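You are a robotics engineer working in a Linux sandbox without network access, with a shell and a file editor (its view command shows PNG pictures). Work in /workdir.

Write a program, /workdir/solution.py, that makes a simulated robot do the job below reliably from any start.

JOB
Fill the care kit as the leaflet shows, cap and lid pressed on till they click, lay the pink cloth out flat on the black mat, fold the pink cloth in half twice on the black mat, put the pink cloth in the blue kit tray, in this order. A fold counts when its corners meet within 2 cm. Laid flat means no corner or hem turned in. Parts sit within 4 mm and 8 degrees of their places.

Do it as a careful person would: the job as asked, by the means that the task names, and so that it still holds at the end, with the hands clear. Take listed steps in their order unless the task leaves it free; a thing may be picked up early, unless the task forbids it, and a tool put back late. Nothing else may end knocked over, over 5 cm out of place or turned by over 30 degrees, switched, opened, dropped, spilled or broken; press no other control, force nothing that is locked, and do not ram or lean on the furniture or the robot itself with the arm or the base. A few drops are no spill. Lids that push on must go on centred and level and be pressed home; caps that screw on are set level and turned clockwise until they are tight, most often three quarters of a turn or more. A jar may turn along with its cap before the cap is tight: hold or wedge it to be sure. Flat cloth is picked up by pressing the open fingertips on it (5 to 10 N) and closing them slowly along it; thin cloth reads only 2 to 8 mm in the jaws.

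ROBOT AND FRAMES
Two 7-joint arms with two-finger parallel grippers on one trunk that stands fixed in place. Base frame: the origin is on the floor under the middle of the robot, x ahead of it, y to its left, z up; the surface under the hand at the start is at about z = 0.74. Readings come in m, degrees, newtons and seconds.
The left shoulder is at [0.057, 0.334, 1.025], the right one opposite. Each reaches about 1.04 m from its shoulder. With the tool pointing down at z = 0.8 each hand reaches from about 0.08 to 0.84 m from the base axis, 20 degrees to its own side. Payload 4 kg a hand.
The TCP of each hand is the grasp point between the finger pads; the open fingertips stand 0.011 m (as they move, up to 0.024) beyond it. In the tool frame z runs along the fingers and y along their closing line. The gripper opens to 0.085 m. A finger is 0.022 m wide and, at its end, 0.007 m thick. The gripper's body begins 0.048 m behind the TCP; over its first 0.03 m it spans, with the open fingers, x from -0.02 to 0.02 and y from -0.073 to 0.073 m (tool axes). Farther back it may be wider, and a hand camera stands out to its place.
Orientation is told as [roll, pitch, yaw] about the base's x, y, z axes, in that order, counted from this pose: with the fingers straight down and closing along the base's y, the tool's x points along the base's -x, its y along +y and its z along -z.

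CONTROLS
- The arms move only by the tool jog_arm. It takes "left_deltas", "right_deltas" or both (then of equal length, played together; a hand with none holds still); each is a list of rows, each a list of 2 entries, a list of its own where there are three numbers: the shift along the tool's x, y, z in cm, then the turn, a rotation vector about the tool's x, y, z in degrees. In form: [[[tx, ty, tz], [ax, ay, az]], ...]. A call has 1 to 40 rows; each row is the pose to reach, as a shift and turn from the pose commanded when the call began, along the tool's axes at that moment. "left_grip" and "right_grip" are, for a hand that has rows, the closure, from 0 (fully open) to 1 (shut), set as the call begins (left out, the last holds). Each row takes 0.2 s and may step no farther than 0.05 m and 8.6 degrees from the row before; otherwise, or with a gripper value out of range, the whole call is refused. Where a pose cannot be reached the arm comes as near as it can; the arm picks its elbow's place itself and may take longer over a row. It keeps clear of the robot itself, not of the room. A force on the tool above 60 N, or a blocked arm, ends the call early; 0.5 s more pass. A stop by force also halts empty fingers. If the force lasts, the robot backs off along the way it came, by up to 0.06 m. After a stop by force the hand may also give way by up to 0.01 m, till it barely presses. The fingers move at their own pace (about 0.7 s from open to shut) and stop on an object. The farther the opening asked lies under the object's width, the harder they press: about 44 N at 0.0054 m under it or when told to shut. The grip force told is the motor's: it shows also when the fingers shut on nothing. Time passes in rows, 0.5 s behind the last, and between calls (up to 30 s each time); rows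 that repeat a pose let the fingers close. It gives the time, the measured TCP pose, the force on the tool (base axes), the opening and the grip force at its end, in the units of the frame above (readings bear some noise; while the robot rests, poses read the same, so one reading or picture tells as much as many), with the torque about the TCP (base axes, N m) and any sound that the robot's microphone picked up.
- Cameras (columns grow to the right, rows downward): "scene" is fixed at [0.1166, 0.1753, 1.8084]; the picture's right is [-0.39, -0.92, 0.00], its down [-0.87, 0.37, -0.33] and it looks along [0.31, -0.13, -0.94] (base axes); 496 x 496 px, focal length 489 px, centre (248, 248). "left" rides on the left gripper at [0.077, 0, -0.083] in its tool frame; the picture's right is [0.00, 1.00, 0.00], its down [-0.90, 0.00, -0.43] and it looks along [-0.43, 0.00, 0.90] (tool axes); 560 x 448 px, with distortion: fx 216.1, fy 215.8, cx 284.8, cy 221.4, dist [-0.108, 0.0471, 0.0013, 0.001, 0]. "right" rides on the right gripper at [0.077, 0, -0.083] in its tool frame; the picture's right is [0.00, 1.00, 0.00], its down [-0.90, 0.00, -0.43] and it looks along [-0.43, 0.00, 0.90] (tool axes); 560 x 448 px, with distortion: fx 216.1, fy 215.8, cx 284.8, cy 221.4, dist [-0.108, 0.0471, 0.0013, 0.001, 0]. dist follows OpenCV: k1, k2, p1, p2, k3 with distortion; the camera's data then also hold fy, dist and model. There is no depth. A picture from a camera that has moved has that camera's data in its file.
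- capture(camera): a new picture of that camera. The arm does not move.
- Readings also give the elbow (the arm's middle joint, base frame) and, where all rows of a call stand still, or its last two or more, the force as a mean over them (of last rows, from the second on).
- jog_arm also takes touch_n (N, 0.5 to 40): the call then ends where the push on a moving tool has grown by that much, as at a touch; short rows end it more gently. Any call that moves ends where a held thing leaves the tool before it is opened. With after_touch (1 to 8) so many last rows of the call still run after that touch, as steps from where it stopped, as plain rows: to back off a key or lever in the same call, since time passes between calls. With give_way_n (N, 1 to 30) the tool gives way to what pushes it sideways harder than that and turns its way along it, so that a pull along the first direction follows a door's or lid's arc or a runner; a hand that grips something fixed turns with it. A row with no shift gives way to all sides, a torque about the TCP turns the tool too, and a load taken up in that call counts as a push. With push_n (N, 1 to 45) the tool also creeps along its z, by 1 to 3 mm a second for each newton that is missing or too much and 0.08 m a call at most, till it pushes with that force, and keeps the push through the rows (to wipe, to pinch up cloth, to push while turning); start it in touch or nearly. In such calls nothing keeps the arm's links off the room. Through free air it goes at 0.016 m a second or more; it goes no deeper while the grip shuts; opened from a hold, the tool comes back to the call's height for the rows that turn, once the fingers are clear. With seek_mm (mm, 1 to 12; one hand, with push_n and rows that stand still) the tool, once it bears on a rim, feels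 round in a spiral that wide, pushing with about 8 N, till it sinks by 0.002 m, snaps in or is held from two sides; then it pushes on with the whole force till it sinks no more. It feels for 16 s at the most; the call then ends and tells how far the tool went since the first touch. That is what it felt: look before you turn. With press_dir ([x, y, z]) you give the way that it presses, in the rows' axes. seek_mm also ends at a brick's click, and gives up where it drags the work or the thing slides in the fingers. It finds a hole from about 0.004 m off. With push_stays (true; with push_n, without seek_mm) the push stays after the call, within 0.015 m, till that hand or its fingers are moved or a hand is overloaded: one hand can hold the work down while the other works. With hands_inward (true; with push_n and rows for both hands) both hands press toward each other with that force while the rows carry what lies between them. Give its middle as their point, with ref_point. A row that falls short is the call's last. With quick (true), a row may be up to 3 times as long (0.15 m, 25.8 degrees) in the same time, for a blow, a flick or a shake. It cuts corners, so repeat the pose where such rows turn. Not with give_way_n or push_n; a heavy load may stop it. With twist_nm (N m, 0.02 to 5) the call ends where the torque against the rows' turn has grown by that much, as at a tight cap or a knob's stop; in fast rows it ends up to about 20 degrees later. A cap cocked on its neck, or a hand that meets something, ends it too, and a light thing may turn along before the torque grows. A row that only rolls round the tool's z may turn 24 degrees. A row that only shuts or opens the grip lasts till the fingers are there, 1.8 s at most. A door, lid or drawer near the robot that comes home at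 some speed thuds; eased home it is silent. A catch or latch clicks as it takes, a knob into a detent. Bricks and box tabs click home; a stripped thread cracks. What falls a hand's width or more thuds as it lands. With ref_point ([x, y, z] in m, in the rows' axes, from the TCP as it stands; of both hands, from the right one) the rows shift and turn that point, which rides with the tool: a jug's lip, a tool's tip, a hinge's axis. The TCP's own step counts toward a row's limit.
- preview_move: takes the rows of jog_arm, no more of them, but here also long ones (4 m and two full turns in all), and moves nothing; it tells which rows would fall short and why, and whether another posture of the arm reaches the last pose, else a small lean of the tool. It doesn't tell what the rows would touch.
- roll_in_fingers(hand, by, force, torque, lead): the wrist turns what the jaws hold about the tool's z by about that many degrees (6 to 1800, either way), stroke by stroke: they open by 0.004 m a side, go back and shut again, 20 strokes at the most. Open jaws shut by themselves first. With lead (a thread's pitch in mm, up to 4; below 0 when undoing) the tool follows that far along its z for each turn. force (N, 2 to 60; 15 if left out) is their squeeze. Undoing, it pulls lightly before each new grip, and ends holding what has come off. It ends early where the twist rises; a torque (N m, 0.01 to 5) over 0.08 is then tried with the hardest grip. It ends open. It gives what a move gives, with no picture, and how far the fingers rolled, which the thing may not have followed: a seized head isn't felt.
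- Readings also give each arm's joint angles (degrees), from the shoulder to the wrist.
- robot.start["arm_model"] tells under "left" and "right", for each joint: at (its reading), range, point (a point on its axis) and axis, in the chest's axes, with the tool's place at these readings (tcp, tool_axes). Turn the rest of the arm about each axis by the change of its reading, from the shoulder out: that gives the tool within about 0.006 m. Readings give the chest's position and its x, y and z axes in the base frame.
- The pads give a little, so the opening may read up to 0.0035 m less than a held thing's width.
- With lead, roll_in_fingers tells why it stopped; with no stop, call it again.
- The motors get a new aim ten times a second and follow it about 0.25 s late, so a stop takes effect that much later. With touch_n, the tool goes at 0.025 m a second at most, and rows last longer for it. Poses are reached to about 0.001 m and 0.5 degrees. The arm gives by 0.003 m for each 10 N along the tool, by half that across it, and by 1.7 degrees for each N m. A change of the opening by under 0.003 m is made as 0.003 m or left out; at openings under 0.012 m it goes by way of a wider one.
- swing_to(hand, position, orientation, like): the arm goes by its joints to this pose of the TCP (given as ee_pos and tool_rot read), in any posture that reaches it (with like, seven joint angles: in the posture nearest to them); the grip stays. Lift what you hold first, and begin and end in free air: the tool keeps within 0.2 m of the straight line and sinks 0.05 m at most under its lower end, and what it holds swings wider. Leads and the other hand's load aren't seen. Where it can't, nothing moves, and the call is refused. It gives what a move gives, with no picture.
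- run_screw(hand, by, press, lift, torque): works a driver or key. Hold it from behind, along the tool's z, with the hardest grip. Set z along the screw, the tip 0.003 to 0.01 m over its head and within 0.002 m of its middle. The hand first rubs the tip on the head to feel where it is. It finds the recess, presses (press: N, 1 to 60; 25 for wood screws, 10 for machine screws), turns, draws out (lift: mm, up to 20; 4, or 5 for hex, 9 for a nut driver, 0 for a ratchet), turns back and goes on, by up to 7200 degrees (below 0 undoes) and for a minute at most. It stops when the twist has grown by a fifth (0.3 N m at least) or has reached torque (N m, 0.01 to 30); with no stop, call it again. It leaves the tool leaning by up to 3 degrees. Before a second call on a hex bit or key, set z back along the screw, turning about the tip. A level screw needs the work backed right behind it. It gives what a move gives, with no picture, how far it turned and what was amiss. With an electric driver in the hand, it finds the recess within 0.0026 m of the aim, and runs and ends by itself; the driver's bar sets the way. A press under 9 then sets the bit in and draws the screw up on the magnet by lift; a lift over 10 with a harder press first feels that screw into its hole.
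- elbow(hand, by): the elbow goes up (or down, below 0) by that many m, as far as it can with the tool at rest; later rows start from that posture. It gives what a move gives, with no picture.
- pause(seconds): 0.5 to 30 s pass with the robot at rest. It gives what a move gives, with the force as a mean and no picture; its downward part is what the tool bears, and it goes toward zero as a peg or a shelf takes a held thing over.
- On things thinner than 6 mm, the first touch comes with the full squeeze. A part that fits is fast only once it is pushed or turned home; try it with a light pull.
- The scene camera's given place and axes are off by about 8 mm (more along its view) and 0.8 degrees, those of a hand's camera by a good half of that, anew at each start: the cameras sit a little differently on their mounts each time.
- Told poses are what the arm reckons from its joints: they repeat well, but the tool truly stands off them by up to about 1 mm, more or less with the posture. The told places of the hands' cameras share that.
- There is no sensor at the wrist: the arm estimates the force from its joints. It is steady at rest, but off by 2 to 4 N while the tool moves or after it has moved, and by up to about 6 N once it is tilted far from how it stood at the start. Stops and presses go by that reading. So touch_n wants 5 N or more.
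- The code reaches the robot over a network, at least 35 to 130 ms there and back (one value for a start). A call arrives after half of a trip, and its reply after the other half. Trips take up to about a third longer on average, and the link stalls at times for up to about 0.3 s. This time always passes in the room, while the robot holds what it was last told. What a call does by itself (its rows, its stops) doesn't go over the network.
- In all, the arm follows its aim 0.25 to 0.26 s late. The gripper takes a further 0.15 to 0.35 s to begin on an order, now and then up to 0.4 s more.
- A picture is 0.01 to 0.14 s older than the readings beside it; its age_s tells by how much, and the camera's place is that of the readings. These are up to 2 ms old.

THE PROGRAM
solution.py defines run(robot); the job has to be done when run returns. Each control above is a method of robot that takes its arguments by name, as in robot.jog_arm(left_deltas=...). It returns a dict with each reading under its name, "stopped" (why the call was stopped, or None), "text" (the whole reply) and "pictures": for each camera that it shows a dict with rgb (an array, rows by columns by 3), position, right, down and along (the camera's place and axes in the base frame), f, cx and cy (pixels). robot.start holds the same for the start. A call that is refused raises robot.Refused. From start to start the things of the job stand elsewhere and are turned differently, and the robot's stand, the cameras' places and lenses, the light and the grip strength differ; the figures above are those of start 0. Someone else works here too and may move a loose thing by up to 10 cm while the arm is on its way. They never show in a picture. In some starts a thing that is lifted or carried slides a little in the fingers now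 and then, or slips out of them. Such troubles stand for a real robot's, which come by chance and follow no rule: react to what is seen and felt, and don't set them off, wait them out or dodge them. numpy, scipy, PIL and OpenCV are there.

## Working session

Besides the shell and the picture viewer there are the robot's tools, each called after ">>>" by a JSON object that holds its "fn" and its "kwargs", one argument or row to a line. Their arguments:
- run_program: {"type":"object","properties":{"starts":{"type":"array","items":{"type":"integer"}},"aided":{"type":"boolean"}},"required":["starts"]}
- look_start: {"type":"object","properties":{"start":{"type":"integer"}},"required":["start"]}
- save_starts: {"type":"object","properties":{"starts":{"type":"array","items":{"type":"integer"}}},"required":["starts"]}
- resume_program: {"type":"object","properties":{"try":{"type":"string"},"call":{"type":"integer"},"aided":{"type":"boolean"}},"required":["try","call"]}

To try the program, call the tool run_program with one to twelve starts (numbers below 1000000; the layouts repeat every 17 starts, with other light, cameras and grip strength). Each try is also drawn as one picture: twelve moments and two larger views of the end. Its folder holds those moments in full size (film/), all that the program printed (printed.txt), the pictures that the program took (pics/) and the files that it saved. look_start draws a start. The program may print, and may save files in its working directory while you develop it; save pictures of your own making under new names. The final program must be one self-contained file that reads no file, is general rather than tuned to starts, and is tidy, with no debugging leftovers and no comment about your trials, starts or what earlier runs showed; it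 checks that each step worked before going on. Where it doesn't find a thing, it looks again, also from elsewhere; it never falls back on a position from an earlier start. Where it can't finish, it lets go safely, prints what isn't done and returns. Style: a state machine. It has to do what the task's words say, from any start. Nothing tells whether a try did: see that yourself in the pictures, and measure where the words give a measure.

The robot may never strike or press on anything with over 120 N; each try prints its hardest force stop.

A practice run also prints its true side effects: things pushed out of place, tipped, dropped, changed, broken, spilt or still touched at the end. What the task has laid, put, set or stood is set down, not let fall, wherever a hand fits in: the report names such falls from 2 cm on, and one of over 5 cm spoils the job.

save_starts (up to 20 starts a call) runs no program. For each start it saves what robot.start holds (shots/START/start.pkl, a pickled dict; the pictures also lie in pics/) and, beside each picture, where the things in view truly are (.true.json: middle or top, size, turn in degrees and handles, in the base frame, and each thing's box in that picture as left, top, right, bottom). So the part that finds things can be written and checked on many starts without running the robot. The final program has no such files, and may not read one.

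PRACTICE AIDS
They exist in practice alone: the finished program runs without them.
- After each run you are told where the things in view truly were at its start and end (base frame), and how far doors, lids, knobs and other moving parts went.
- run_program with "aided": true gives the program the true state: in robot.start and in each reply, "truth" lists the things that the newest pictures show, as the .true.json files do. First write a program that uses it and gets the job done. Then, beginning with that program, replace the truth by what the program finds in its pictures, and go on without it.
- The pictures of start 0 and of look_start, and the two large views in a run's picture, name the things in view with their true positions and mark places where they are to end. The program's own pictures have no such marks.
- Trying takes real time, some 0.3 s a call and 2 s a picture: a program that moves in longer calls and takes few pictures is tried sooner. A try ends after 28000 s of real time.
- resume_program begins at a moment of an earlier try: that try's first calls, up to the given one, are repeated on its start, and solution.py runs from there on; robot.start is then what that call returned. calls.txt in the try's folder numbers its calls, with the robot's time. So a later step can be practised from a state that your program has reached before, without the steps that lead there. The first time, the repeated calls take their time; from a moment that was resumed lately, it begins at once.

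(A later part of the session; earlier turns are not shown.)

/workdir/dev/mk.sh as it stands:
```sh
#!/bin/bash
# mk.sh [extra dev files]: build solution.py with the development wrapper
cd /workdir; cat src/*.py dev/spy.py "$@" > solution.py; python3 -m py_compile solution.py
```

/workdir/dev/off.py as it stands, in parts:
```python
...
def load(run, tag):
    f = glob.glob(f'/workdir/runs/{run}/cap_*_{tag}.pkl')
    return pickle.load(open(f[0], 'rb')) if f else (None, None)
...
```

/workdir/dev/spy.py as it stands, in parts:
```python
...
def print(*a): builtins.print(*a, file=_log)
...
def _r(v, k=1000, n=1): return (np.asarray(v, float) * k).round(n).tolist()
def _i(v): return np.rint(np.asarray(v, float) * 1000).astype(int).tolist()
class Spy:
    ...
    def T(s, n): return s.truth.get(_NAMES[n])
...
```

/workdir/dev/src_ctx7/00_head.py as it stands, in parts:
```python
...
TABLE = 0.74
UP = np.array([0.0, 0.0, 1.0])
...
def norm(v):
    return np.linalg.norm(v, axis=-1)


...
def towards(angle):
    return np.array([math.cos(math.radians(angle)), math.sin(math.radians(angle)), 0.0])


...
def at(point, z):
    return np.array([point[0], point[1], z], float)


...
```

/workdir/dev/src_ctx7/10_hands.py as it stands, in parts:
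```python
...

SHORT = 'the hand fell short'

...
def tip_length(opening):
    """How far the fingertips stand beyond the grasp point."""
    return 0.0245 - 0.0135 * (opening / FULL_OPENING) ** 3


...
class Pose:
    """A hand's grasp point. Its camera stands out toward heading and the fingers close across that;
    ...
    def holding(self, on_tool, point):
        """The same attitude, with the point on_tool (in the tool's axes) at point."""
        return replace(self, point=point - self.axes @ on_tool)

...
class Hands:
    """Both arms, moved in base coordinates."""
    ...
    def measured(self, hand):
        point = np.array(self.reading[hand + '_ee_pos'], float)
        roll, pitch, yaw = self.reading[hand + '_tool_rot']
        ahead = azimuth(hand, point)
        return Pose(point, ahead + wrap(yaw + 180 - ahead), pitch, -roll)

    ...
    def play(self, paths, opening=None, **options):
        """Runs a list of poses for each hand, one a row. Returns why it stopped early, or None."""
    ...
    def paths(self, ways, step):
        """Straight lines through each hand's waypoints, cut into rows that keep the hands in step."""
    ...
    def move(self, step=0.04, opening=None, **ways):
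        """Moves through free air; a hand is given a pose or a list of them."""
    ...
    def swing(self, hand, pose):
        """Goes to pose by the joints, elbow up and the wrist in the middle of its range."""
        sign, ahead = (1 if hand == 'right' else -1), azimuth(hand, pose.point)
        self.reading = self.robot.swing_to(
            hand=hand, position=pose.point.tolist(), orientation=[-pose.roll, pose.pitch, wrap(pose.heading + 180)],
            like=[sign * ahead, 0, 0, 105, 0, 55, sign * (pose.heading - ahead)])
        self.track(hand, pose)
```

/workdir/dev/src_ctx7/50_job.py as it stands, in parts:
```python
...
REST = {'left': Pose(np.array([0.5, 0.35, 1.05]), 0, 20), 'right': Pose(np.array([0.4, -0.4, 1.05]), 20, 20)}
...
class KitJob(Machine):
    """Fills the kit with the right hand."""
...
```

View /workdir/v/m.png

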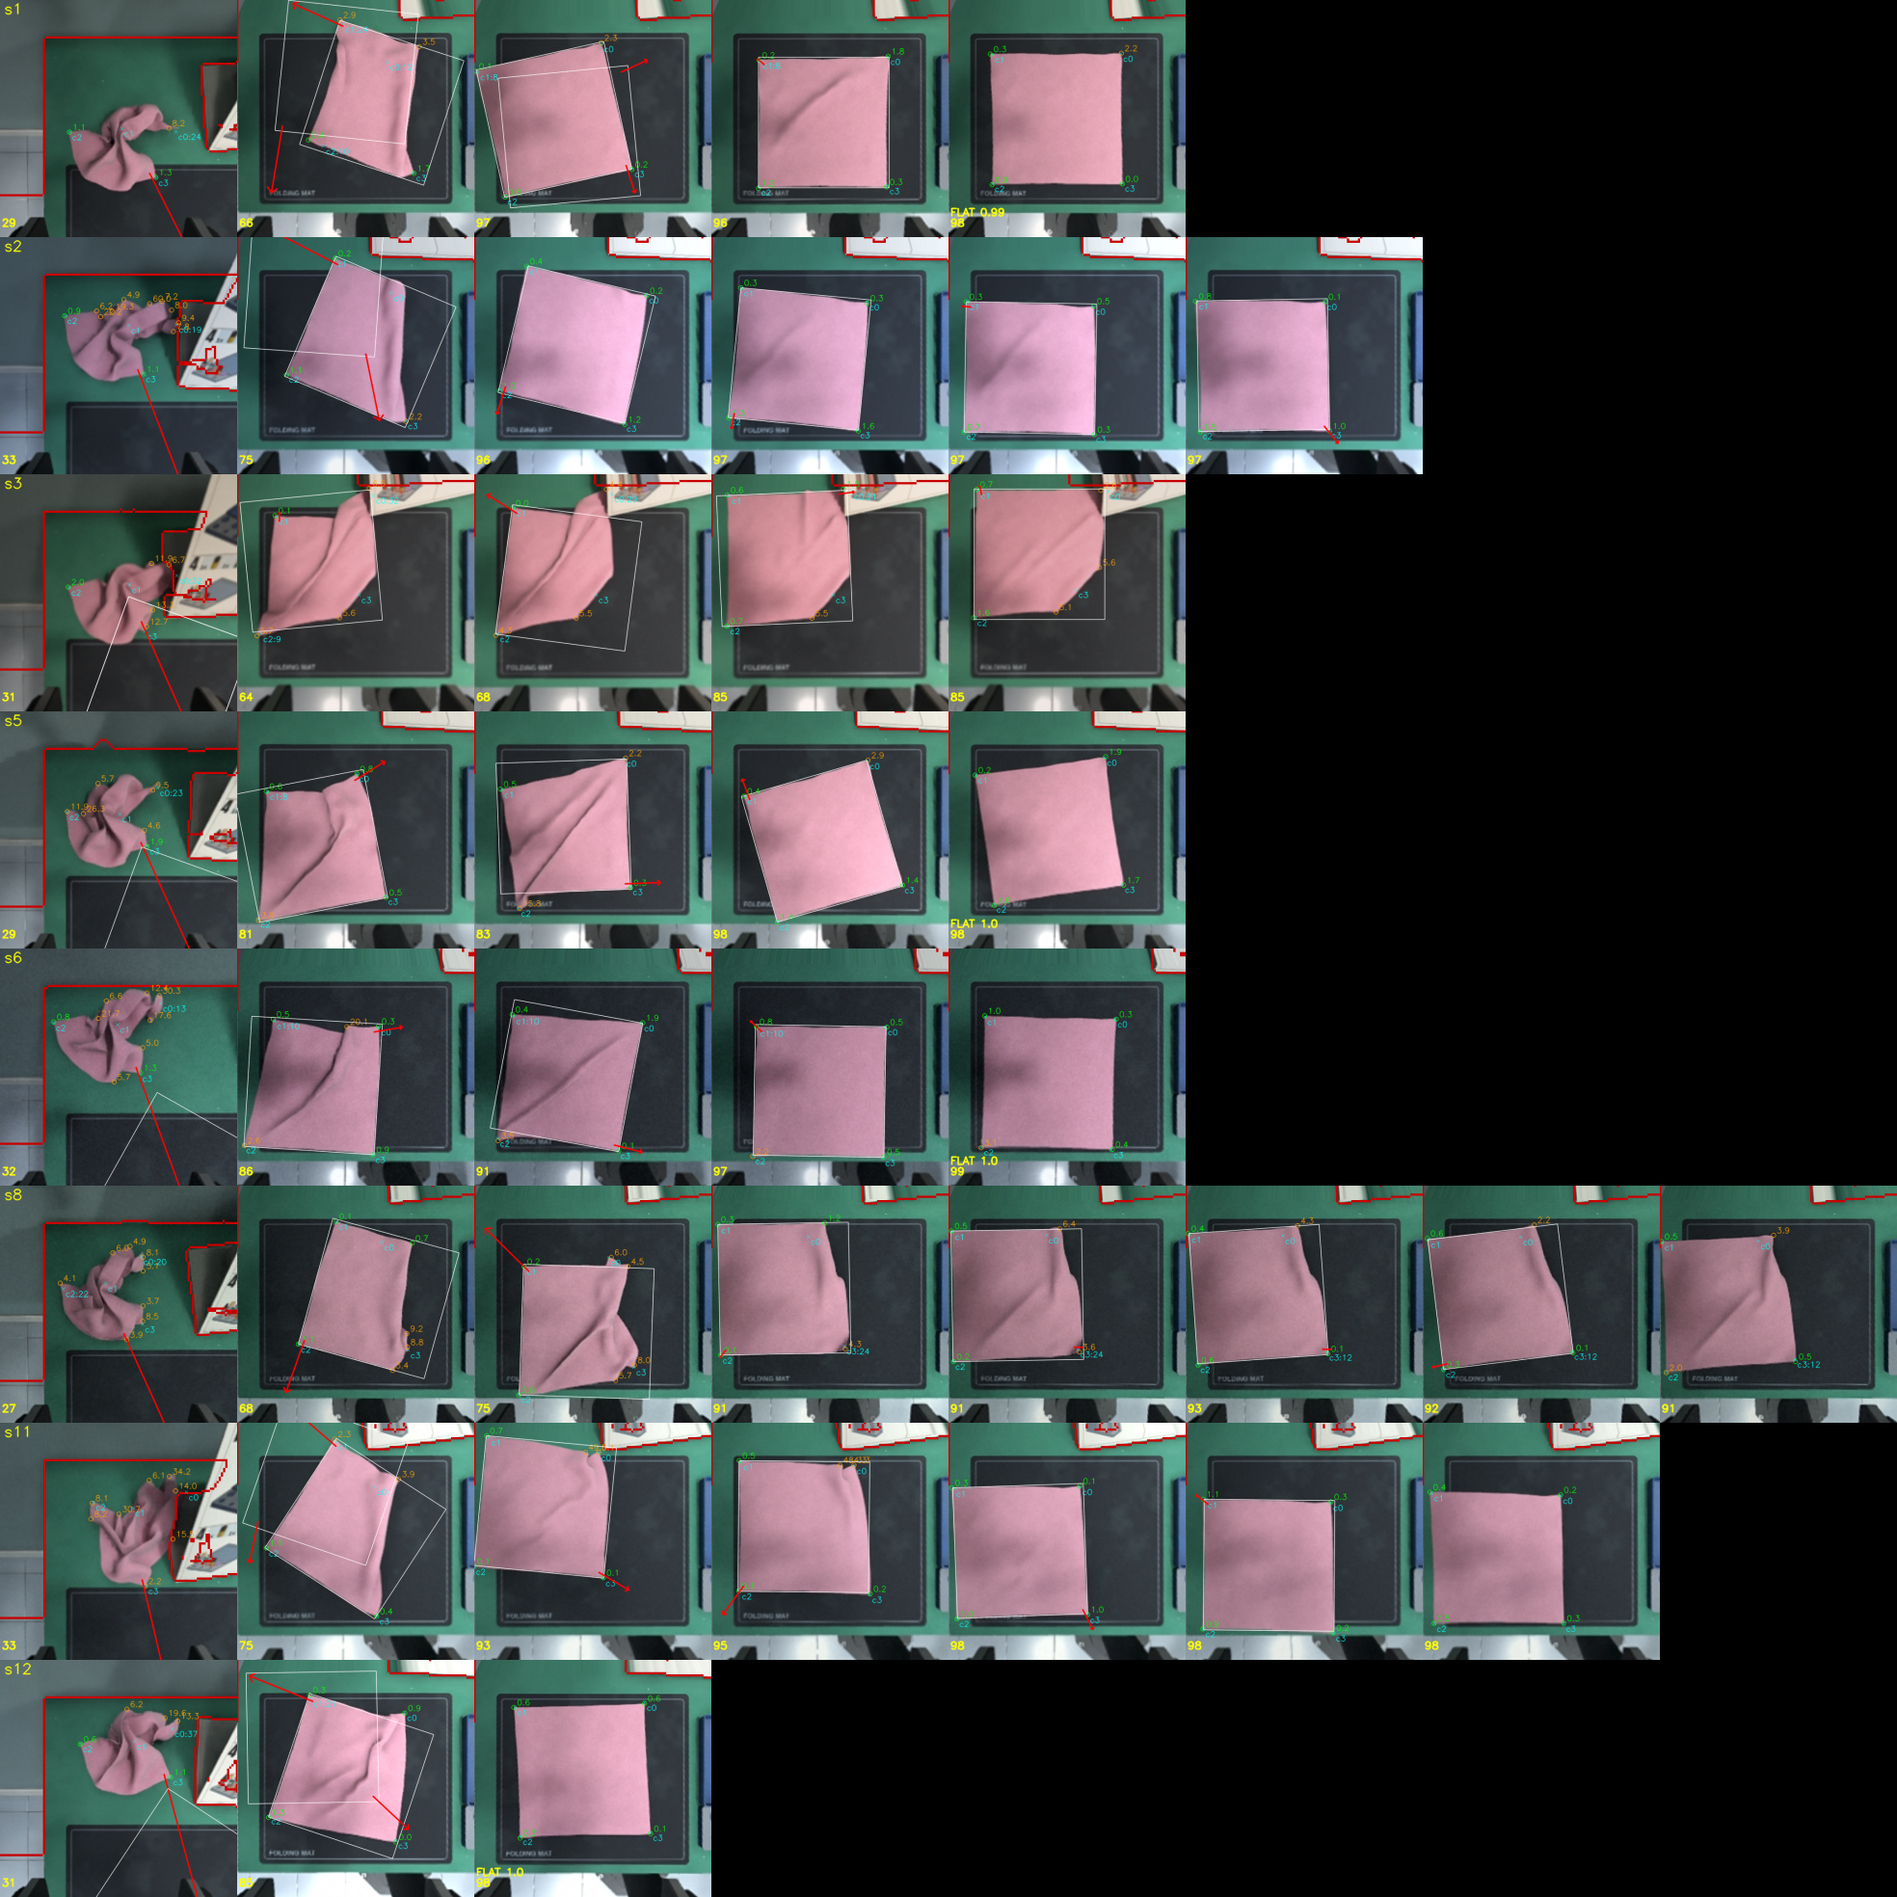

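```bash
cd /workdir; for s in 2 11 8; do grep -E 'PLAN' runs/072_start$s/log.txt | cut -c1-100; echo; done; python3 - <<'EOF'
import glob,json
for s in range(17):
    f=glob.glob(f'shots/{s}/pics/*scene*.true.json')
    if not f: continue
    t=json.load(open(f[0])); t=t if isinstance(t,list) else t.get('things',t)
    print(s,[ (x.get('centre') or x.get('top')) for x in t if x['name']=='black mat'],end='; ')
EOF
cat > dev/e29.py <<'EOF'
def _run(robot):
    hands = H = Hands(robot); SPY.job = KitJob(hands)
    for hand in ('left', 'right'): hands.swing(hand, REST[hand])
    M = at(SPY.T('tray')['centre'], TABLE) + [.007, .34, 0]; T0 = np.array([0, 0, tip_length(0)]); print('SAY mat', _i(M))
    for th, pitch in ((30, 25), (15, 25), (0, 25)):
        f = towards(th); o = towards(th - 90); c = M + [-.03, -.04, 0]
        def st(y, z): return {'left': Pose(c, th, 0).holding(T0, c + f * .06 + o * y + UP * z), 'right': Pose(c, th, pitch).holding(T0, c - f * .062 + o * y + UP * z)}
        H.move(left=st(0, .1)['left'], opening=.042)
        for y, z in ((0, .1), (0, .02), (0, .165), (-.1, .165), (-.08, .12), (.09, .02), (.09, .16)):
            aim = st(y, z); stop = H.play({h: p + p[-1:] for h, p in H.paths(aim, .04).items()}, .042 if z < .11 and y == 0 else 0.0)
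            print('SAY', th, y, z, stop, [(_r(norm(H.measured(h).point - aim[h].point)), _r(norm(H.measured(h).angles - aim[h].angles), 1)) for h in aim], _i(H.reading['left_elbow']), _i(H.reading['right_elbow']))
        H.play(H.paths({'right': REST['right']}, .04))
EOF
dev/mk.sh dev/e29.py
```

```text
  PLAN 43.3 turn -23.0 missing 118 -> 31
  PLAN 32.3 turn -4.0 missing 70 -> 36
  PLAN 3.1 turn -13.5 missing 20 -> 0
  PLAN 8.2 turn -5.5 missing 10 -> 0
  PLAN 10.1 turn -1.0 missing 11 -> 9
  PLAN 12.1 turn 1.0 missing 10 -> 8

  PLAN 60.3 turn -33.0 missing 124 -> 41
  PLAN 56.1 turn -19.0 missing 85 -> 56
  PLAN 33.1 turn -5.5 missing 41 -> 53
  PLAN 9.7 turn -0.5 missing 36 -> 6
  PLAN 14.4 turn 2.0 missing 11 -> 10
  PLAN 10.0 turn -0.5 missing 12 -> 6

  PLAN 59.8 turn -15.5 missing 109 -> 72
  PLAN 26.5 turn -2.0 missing 82 -> 30
  PLAN 36.4 turn 1.0 missing 53 -> 47
  PLAN 41.8 turn 1.0 missing 45 -> 48
  PLAN 39.6 turn 4.0 missing 48 -> 51
  PLAN 32.6 turn 7.0 missing 50 -> 43

0 [[0.482, 0.28, 0.74]]; 1 [[0.582, 0.08, 0.74]]; 2 [[0.482, 0.23, 0.74]]; 3 [[0.582, 0.28, 0.74]]; 4 [[0.432, 0.18, 0.74]]; 5 [[0.582, 0.18, 0.74]]; 6 [[0.582, 0.23, 0.74]]; 7 [[0.482, 0.28, 0.74]]; 8 [[0.582, 0.08, 0.74]]; 9 [[0.582, 0.23, 0.74]]; 10 [[0.482, 0.13, 0.74]]; 11 [[0.532, 0.28, 0.74]]; 12 [[0.482, 0.23, 0.74]]; 13 [[0.582, 0.28, 0.74]]; 14 [[0.582, 0.18, 0.74]]; 15 [[0.582, 0.13, 0.74]]; 16 [[0.432, 0.08, 0.74]]; 
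```

>>> {"fn": "run_program", "kwargs": {
  "starts": [3,0,4,1],
  "aided": true
}}

```text
start 3: the program ran to its end; ended at 72 s after 29 calls; force stops 0; side effects: none; picture: runs/073_start3/film.png
truly, at the start (base frame, m): blue mist bottle middle [0.835, -0.209, 0.784], turned 68.0 degrees; red dust blower middle [0.511, -0.242, 0.784], turned 96.0 degrees; silver polish tin middle [0.466, -0.376, 0.755], turned 104.0 degrees; brown dropper bottle middle [0.673, -0.3, 0.774], turned -28.0 degrees; green swab tube middle [0.73, -0.399, 0.773], turned 77.0 degrees; yellow port brush middle [0.748, -0.28, 0.77], turned -160.0 degrees; orange pump cap middle [0.724, -0.223, 0.754], turned -98.0 degrees; purple tin lid middle [0.425, -0.245, 0.745], turned 171.0 degrees; pink cloth middle [0.874, 0.356, 0.759], its own corners [[0.921, 0.249, 0.772], [0.9, 0.357, 0.741], [0.894, 0.495, 0.741], [0.794, 0.322, 0.741]], 32% lying open; black mat top [0.582, 0.28, 0.74], turned -90.0 degrees; kit case top [0.622, -0.06, 0.744], turned -90.0 degrees; blue kit tray middle [0.575, -0.06, 0.752], turned -90.0 degrees; pocketed middle frame middle [0.597, -0.475, 0.756], turned -90.0 degrees; wide parts rest middle [0.597, -0.525, 0.746], turned -90.0 degrees
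truly, at the end (base frame, m): blue mist bottle middle [0.835, -0.209, 0.784], turned 68.0 degrees; red dust blower middle [0.511, -0.242, 0.784], turned 96.0 degrees; silver polish tin middle [0.466, -0.376, 0.755], turned 104.0 degrees; brown dropper bottle middle [0.673, -0.3, 0.774], turned -28.0 degrees; green swab tube middle [0.73, -0.399, 0.773], turned 77.0 degrees; yellow port brush middle [0.748, -0.28, 0.77], turned -160.0 degrees; orange pump cap middle [0.724, -0.223, 0.754], turned -98.0 degrees; purple tin lid middle [0.425, -0.245, 0.745], turned 171.0 degrees; pink cloth middle [0.874, 0.356, 0.759], its own corners [[0.921, 0.249, 0.772], [0.9, 0.357, 0.741], [0.894, 0.495, 0.741], [0.794, 0.322, 0.741]], 32% lying open; black mat top [0.582, 0.28, 0.74], turned -90.0 degrees; kit case top [0.622, -0.06, 0.744], turned -90.0 degrees; blue kit tray middle [0.575, -0.06, 0.752], turned -90.0 degrees; care kit leaflet middle [0.931, 0.066, 0.873], turned -87.0 degrees; pocketed middle frame middle [0.597, -0.475, 0.756], turned -90.0 degrees; wide parts rest middle [0.597, -0.525, 0.746], turned -90.0 degrees; copper backed screen middle [0.597, -0.575, 0.754], turned -90.0 degrees

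start 0: the program ran to its end; ended at 71 s after 29 calls; force stops 0; side effects: none; picture: runs/073_start0/film.png
truly, at the start (base frame, m): blue mist bottle middle [0.601, -0.232, 0.784], turned 94.0 degrees; red dust blower middle [0.495, -0.209, 0.784], turned -121.0 degrees; silver polish tin middle [0.441, -0.307, 0.755], turned -40.0 degrees; brown dropper bottle middle [0.391, -0.384, 0.774], turned 151.0 degrees; green swab tube middle [0.347, -0.295, 0.773], turned 128.0 degrees; yellow port brush middle [0.363, -0.202, 0.77], turned -70.0 degrees; orange pump cap middle [0.425, -0.206, 0.754], turned 145.0 degrees; purple tin lid middle [0.556, -0.295, 0.745], turned -92.0 degrees; pink cloth middle [0.764, 0.414, 0.763], its own corners [[0.812, 0.325, 0.758], [0.776, 0.428, 0.74], [0.773, 0.481, 0.758], [0.72, 0.356, 0.741]], 22% lying open; black mat top [0.482, 0.28, 0.74], turned -90.0 degrees; kit case top [0.522, -0.06, 0.744], turned -90.0 degrees; blue kit tray middle [0.475, -0.06, 0.752], turned -90.0 degrees; pocketed middle frame middle [0.497, -0.475, 0.756], turned -90.0 degrees; care kit leaflet middle [0.767, 0.064, 0.873], turned -81.0 degrees; wide parts rest middle [0.497, -0.525, 0.746], turned -90.0 degrees
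truly, at the end (base frame, m): blue mist bottle middle [0.601, -0.232, 0.784], turned 94.0 degrees; red dust blower middle [0.495, -0.209, 0.784], turned -121.0 degrees; silver polish tin middle [0.441, -0.307, 0.755], turned -40.0 degrees; brown dropper bottle middle [0.391, -0.384, 0.774], turned 151.0 degrees; green swab tube middle [0.347, -0.295, 0.773], turned 128.0 degrees; yellow port brush middle [0.363, -0.202, 0.77], turned -70.0 degrees; orange pump cap middle [0.425, -0.206, 0.754], turned 145.0 degrees; purple tin lid middle [0.556, -0.295, 0.745], turned -92.0 degrees; pink cloth middle [0.764, 0.414, 0.763], its own corners [[0.812, 0.325, 0.758], [0.776, 0.428, 0.74], [0.773, 0.481, 0.758], [0.72, 0.356, 0.741]], 22% lying open; black mat top [0.482, 0.28, 0.74], turned -90.0 degrees; kit case top [0.522, -0.06, 0.744], turned -90.0 degrees; care kit leaflet middle [0.767, 0.064, 0.873], turned -81.0 degrees; blue kit tray middle [0.475, -0.06, 0.752], turned -90.0 degrees; pocketed middle frame middle [0.497, -0.475, 0.756], turned -90.0 degrees; wide parts rest middle [0.497, -0.525, 0.746], turned -90.0 degrees; copper backed screen middle [0.497, -0.575, 0.754], turned -90.0 degrees

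start 4: the program ran to its end; ended at 69 s after 29 calls; force stops 0; side effects: none; picture: runs/073_start4/film.png
truly, at the start (base frame, m): blue mist bottle middle [0.667, -0.325, 0.784], turned 26.0 degrees; red dust blower middle [0.36, -0.464, 0.784], turned -122.0 degrees; silver polish tin middle [0.509, -0.419, 0.755], turned -106.0 degrees; brown dropper bottle middle [0.722, -0.363, 0.774], turned 138.0 degrees; green swab tube middle [0.343, -0.313, 0.773], turned 98.0 degrees; yellow port brush middle [0.407, -0.317, 0.77], turned -125.0 degrees; orange pump cap middle [0.391, -0.373, 0.754], turned 13.0 degrees; purple tin lid middle [0.433, -0.427, 0.745], turned 180.0 degrees; pink cloth middle [0.724, 0.288, 0.76], its own corners [[0.809, 0.225, 0.753], [0.75, 0.307, 0.741], [0.715, 0.411, 0.741], [0.663, 0.206, 0.741]], 31% lying open; black mat top [0.432, 0.18, 0.74], turned -90.0 degrees; kit case top [0.472, -0.16, 0.744], turned -90.0 degrees; blue kit tray middle [0.425, -0.16, 0.752], turned -90.0 degrees; care kit leaflet middle [0.756, -0.023, 0.873], turned -92.0 degrees; pocketed middle frame middle [0.447, -0.575, 0.756], turned -90.0 degrees
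truly, at the end (base frame, m): blue mist bottle middle [0.667, -0.325, 0.784], turned 26.0 degrees; red dust blower middle [0.36, -0.464, 0.784], turned -122.0 degrees; silver polish tin middle [0.509, -0.419, 0.755], turned -106.0 degrees; brown dropper bottle middle [0.722, -0.363, 0.774], turned 138.0 degrees; green swab tube middle [0.343, -0.313, 0.773], turned 98.0 degrees; yellow port brush middle [0.407, -0.317, 0.77], turned -125.0 degrees; orange pump cap middle [0.391, -0.373, 0.754], turned 13.0 degrees; purple tin lid middle [0.433, -0.427, 0.745], turned 180.0 degrees; pink cloth middle [0.724, 0.288, 0.76], its own corners [[0.809, 0.225, 0.753], [0.75, 0.307, 0.741], [0.715, 0.411, 0.741], [0.663, 0.206, 0.741]], 31% lying open; black mat top [0.432, 0.18, 0.74], turned -90.0 degrees; kit case top [0.472, -0.16, 0.744], turned -90.0 degrees; blue kit tray middle [0.425, -0.16, 0.752], turned -90.0 degrees; care kit leaflet middle [0.756, -0.023, 0.873], turned -92.0 degrees; pocketed middle frame middle [0.447, -0.575, 0.756], turned -90.0 degrees; wide parts rest middle [0.447, -0.625, 0.746], turned -90.0 degrees; copper backed screen middle [0.447, -0.675, 0.754], turned -90.0 degrees

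start 1: the program ran to its end; ended at 69 s after 29 calls; force stops 0; side effects: none; picture: runs/073_start1/film.png
truly, at the start (base frame, m): blue mist bottle middle [0.64, -0.586, 0.784], turned -158.0 degrees; red dust blower middle [0.722, -0.47, 0.784], turned 14.0 degrees; silver polish tin middle [0.545, -0.452, 0.755], turned -79.0 degrees; brown dropper bottle middle [0.488, -0.604, 0.774], turned -97.0 degrees; green swab tube middle [0.77, -0.336, 0.773], turned 16.0 degrees; yellow port brush middle [0.413, -0.551, 0.77], turned 40.0 degrees; orange pump cap middle [0.761, -0.394, 0.754], turned -22.0 degrees; purple tin lid middle [0.464, -0.476, 0.745], turned 54.0 degrees; pink cloth middle [0.831, 0.167, 0.76], its own corners [[0.852, 0.05, 0.764], [0.859, 0.173, 0.743], [0.851, 0.292, 0.741], [0.747, 0.095, 0.741]], 32% lying open; black mat top [0.582, 0.08, 0.74], turned -90.0 degrees; kit case top [0.622, -0.26, 0.744], turned -90.0 degrees; black loudspeaker middle [0.555, -0.861, 0.756], turned -90.0 degrees; copper backed screen middle [0.597, -0.775, 0.754], turned -90.0 degrees; wide parts rest middle [0.597, -0.725, 0.746], turned -90.0 degrees; pocketed middle frame middle [0.597, -0.675, 0.756], turned -90.0 degrees; blue kit tray middle [0.575, -0.26, 0.752], turned -90.0 degrees
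truly, at the end (base frame, m): blue mist bottle middle [0.64, -0.586, 0.784], turned -158.0 degrees; red dust blower middle [0.722, -0.47, 0.784], turned 14.0 degrees; silver polish tin middle [0.545, -0.452, 0.755], turned -79.0 degrees; brown dropper bottle middle [0.488, -0.604, 0.774], turned -97.0 degrees; green swab tube middle [0.77, -0.336, 0.773], turned 16.0 degrees; yellow port brush middle [0.413, -0.551, 0.77], turned 40.0 degrees; orange pump cap middle [0.761, -0.394, 0.754], turned -22.0 degrees; purple tin lid middle [0.464, -0.476, 0.745], turned 54.0 degrees; pink cloth middle [0.831, 0.167, 0.76], its own corners [[0.852, 0.05, 0.764], [0.859, 0.173, 0.743], [0.851, 0.292, 0.741], [0.747, 0.095, 0.741]], 32% lying open; black mat top [0.582, 0.08, 0.74], turned -90.0 degrees; kit case top [0.622, -0.26, 0.744], turned -90.0 degrees; blue kit tray middle [0.575, -0.26, 0.752], turned -90.0 degrees; care kit leaflet middle [0.917, -0.226, 0.873], turned -86.0 degrees
```

```bash
cd /workdir; for d in runs/073*; do grep -h SAY $d/log.txt | cut -c5-130 | sed 's/the hand fell short/SHORT/' | awk 'NR==1 || /SHORT/ || !/None/ || /0.165/'; done
```

```text
mat [482, 280, 740]
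30 0 0.165 None [(0.7, 0.2), (0.3, 0.3)] [237, 298, 1405] [183, -118, 1367]
30 -0.1 0.165 None [(0.5, 0.2), (0.4, 0.3)] [199, 330, 1422] [161, -57, 1329]
15 0 0.165 None [(0.2, 0.1), (0.4, 0.3)] [243, 296, 1402] [185, -86, 1344]
15 -0.1 0.165 None [(0.8, 0.1), (0.3, 0.3)] [222, 333, 1413] [174, -15, 1280]
0 0 0.165 None [(1.0, 0.3), (1.1, 0.3)] [246, 295, 1401] [158, -42, 1316]
0 -0.1 0.165 None [(0.5, 0.3), (0.6, 0.2)] [248, 427, 1389] [168, 37, 1200]
mat [582, 80, 740]
30 0 0.165 None [(1.1, 0.2), (0.6, 0.2)] [326, 193, 1321] [194, -222, 1409]
30 -0.1 0.165 None [(0.4, 0.1), (0.7, 0.2)] [281, 242, 1372] [169, -170, 1398]
15 0 0.165 None [(1.1, 0.2), (0.1, 0.2)] [336, 189, 1310] [191, -197, 1402]
15 -0.1 0.165 None [(0.7, 0.3), (0.5, 0.1)] [307, 244, 1355] [188, -140, 1378]
0 0 0.165 None [(0.4, 0.3), (0.6, 0.4)] [340, 187, 1304] [196, -167, 1388]
0 -0.1 0.165 None [(0.5, 0.3), (0.4, 0.4)] [329, 242, 1336] [213, -106, 1347]
mat [582, 280, 740]
30 0 0.165 None [(0.9, 0.1), (0.6, 0.3)] [314, 287, 1358] [237, -113, 1339]
30 -0.1 0.165 None [(0.4, 0.1), (1.6, 0.1)] [277, 327, 1385] [214, -54, 1302]
15 0 0.165 None [(0.2, 0.1), (0.9, 0.2)] [319, 288, 1354] [229, -77, 1316]
15 -0.1 0.165 None [(1.0, 0.3), (0.9, 0.3)] [299, 335, 1371] [219, -6, 1242]
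0 0 0.165 None [(0.7, 0.2), (0.7, 0.1)] [322, 289, 1351] [223, -39, 1281]
0 -0.1 0.165 SHORT [(0.5, 0.2), (17.8, 0.4)] [320, 336, 1355] [230, 37, 1140]
mat [432, 180, 740]
30 0 0.165 None [(1.3, 0.2), (0.9, 0.2)] [207, 264, 1413] [148, -190, 1412]
30 -0.1 0.165 None [(0.8, 0.2), (0.3, 0.1)] [159, 304, 1433] [136, -130, 1387]
15 0 0.165 None [(0.5, 0.2), (0.7, 0.1)] [217, 260, 1409] [159, -160, 1397]
15 -0.1 0.165 None [(0.7, 0.1), (0.8, 0.3)] [186, 300, 1425] [157, -90, 1357]
0 0 0.165 None [(0.7, 0.2), (0.8, 0.4)] [223, 257, 1406] [124, -114, 1380]
0 -0.1 0.165 None [(0.9, 0.2), (0.6, 0.1)] [209, 298, 1417] [131, -43, 1325]
```

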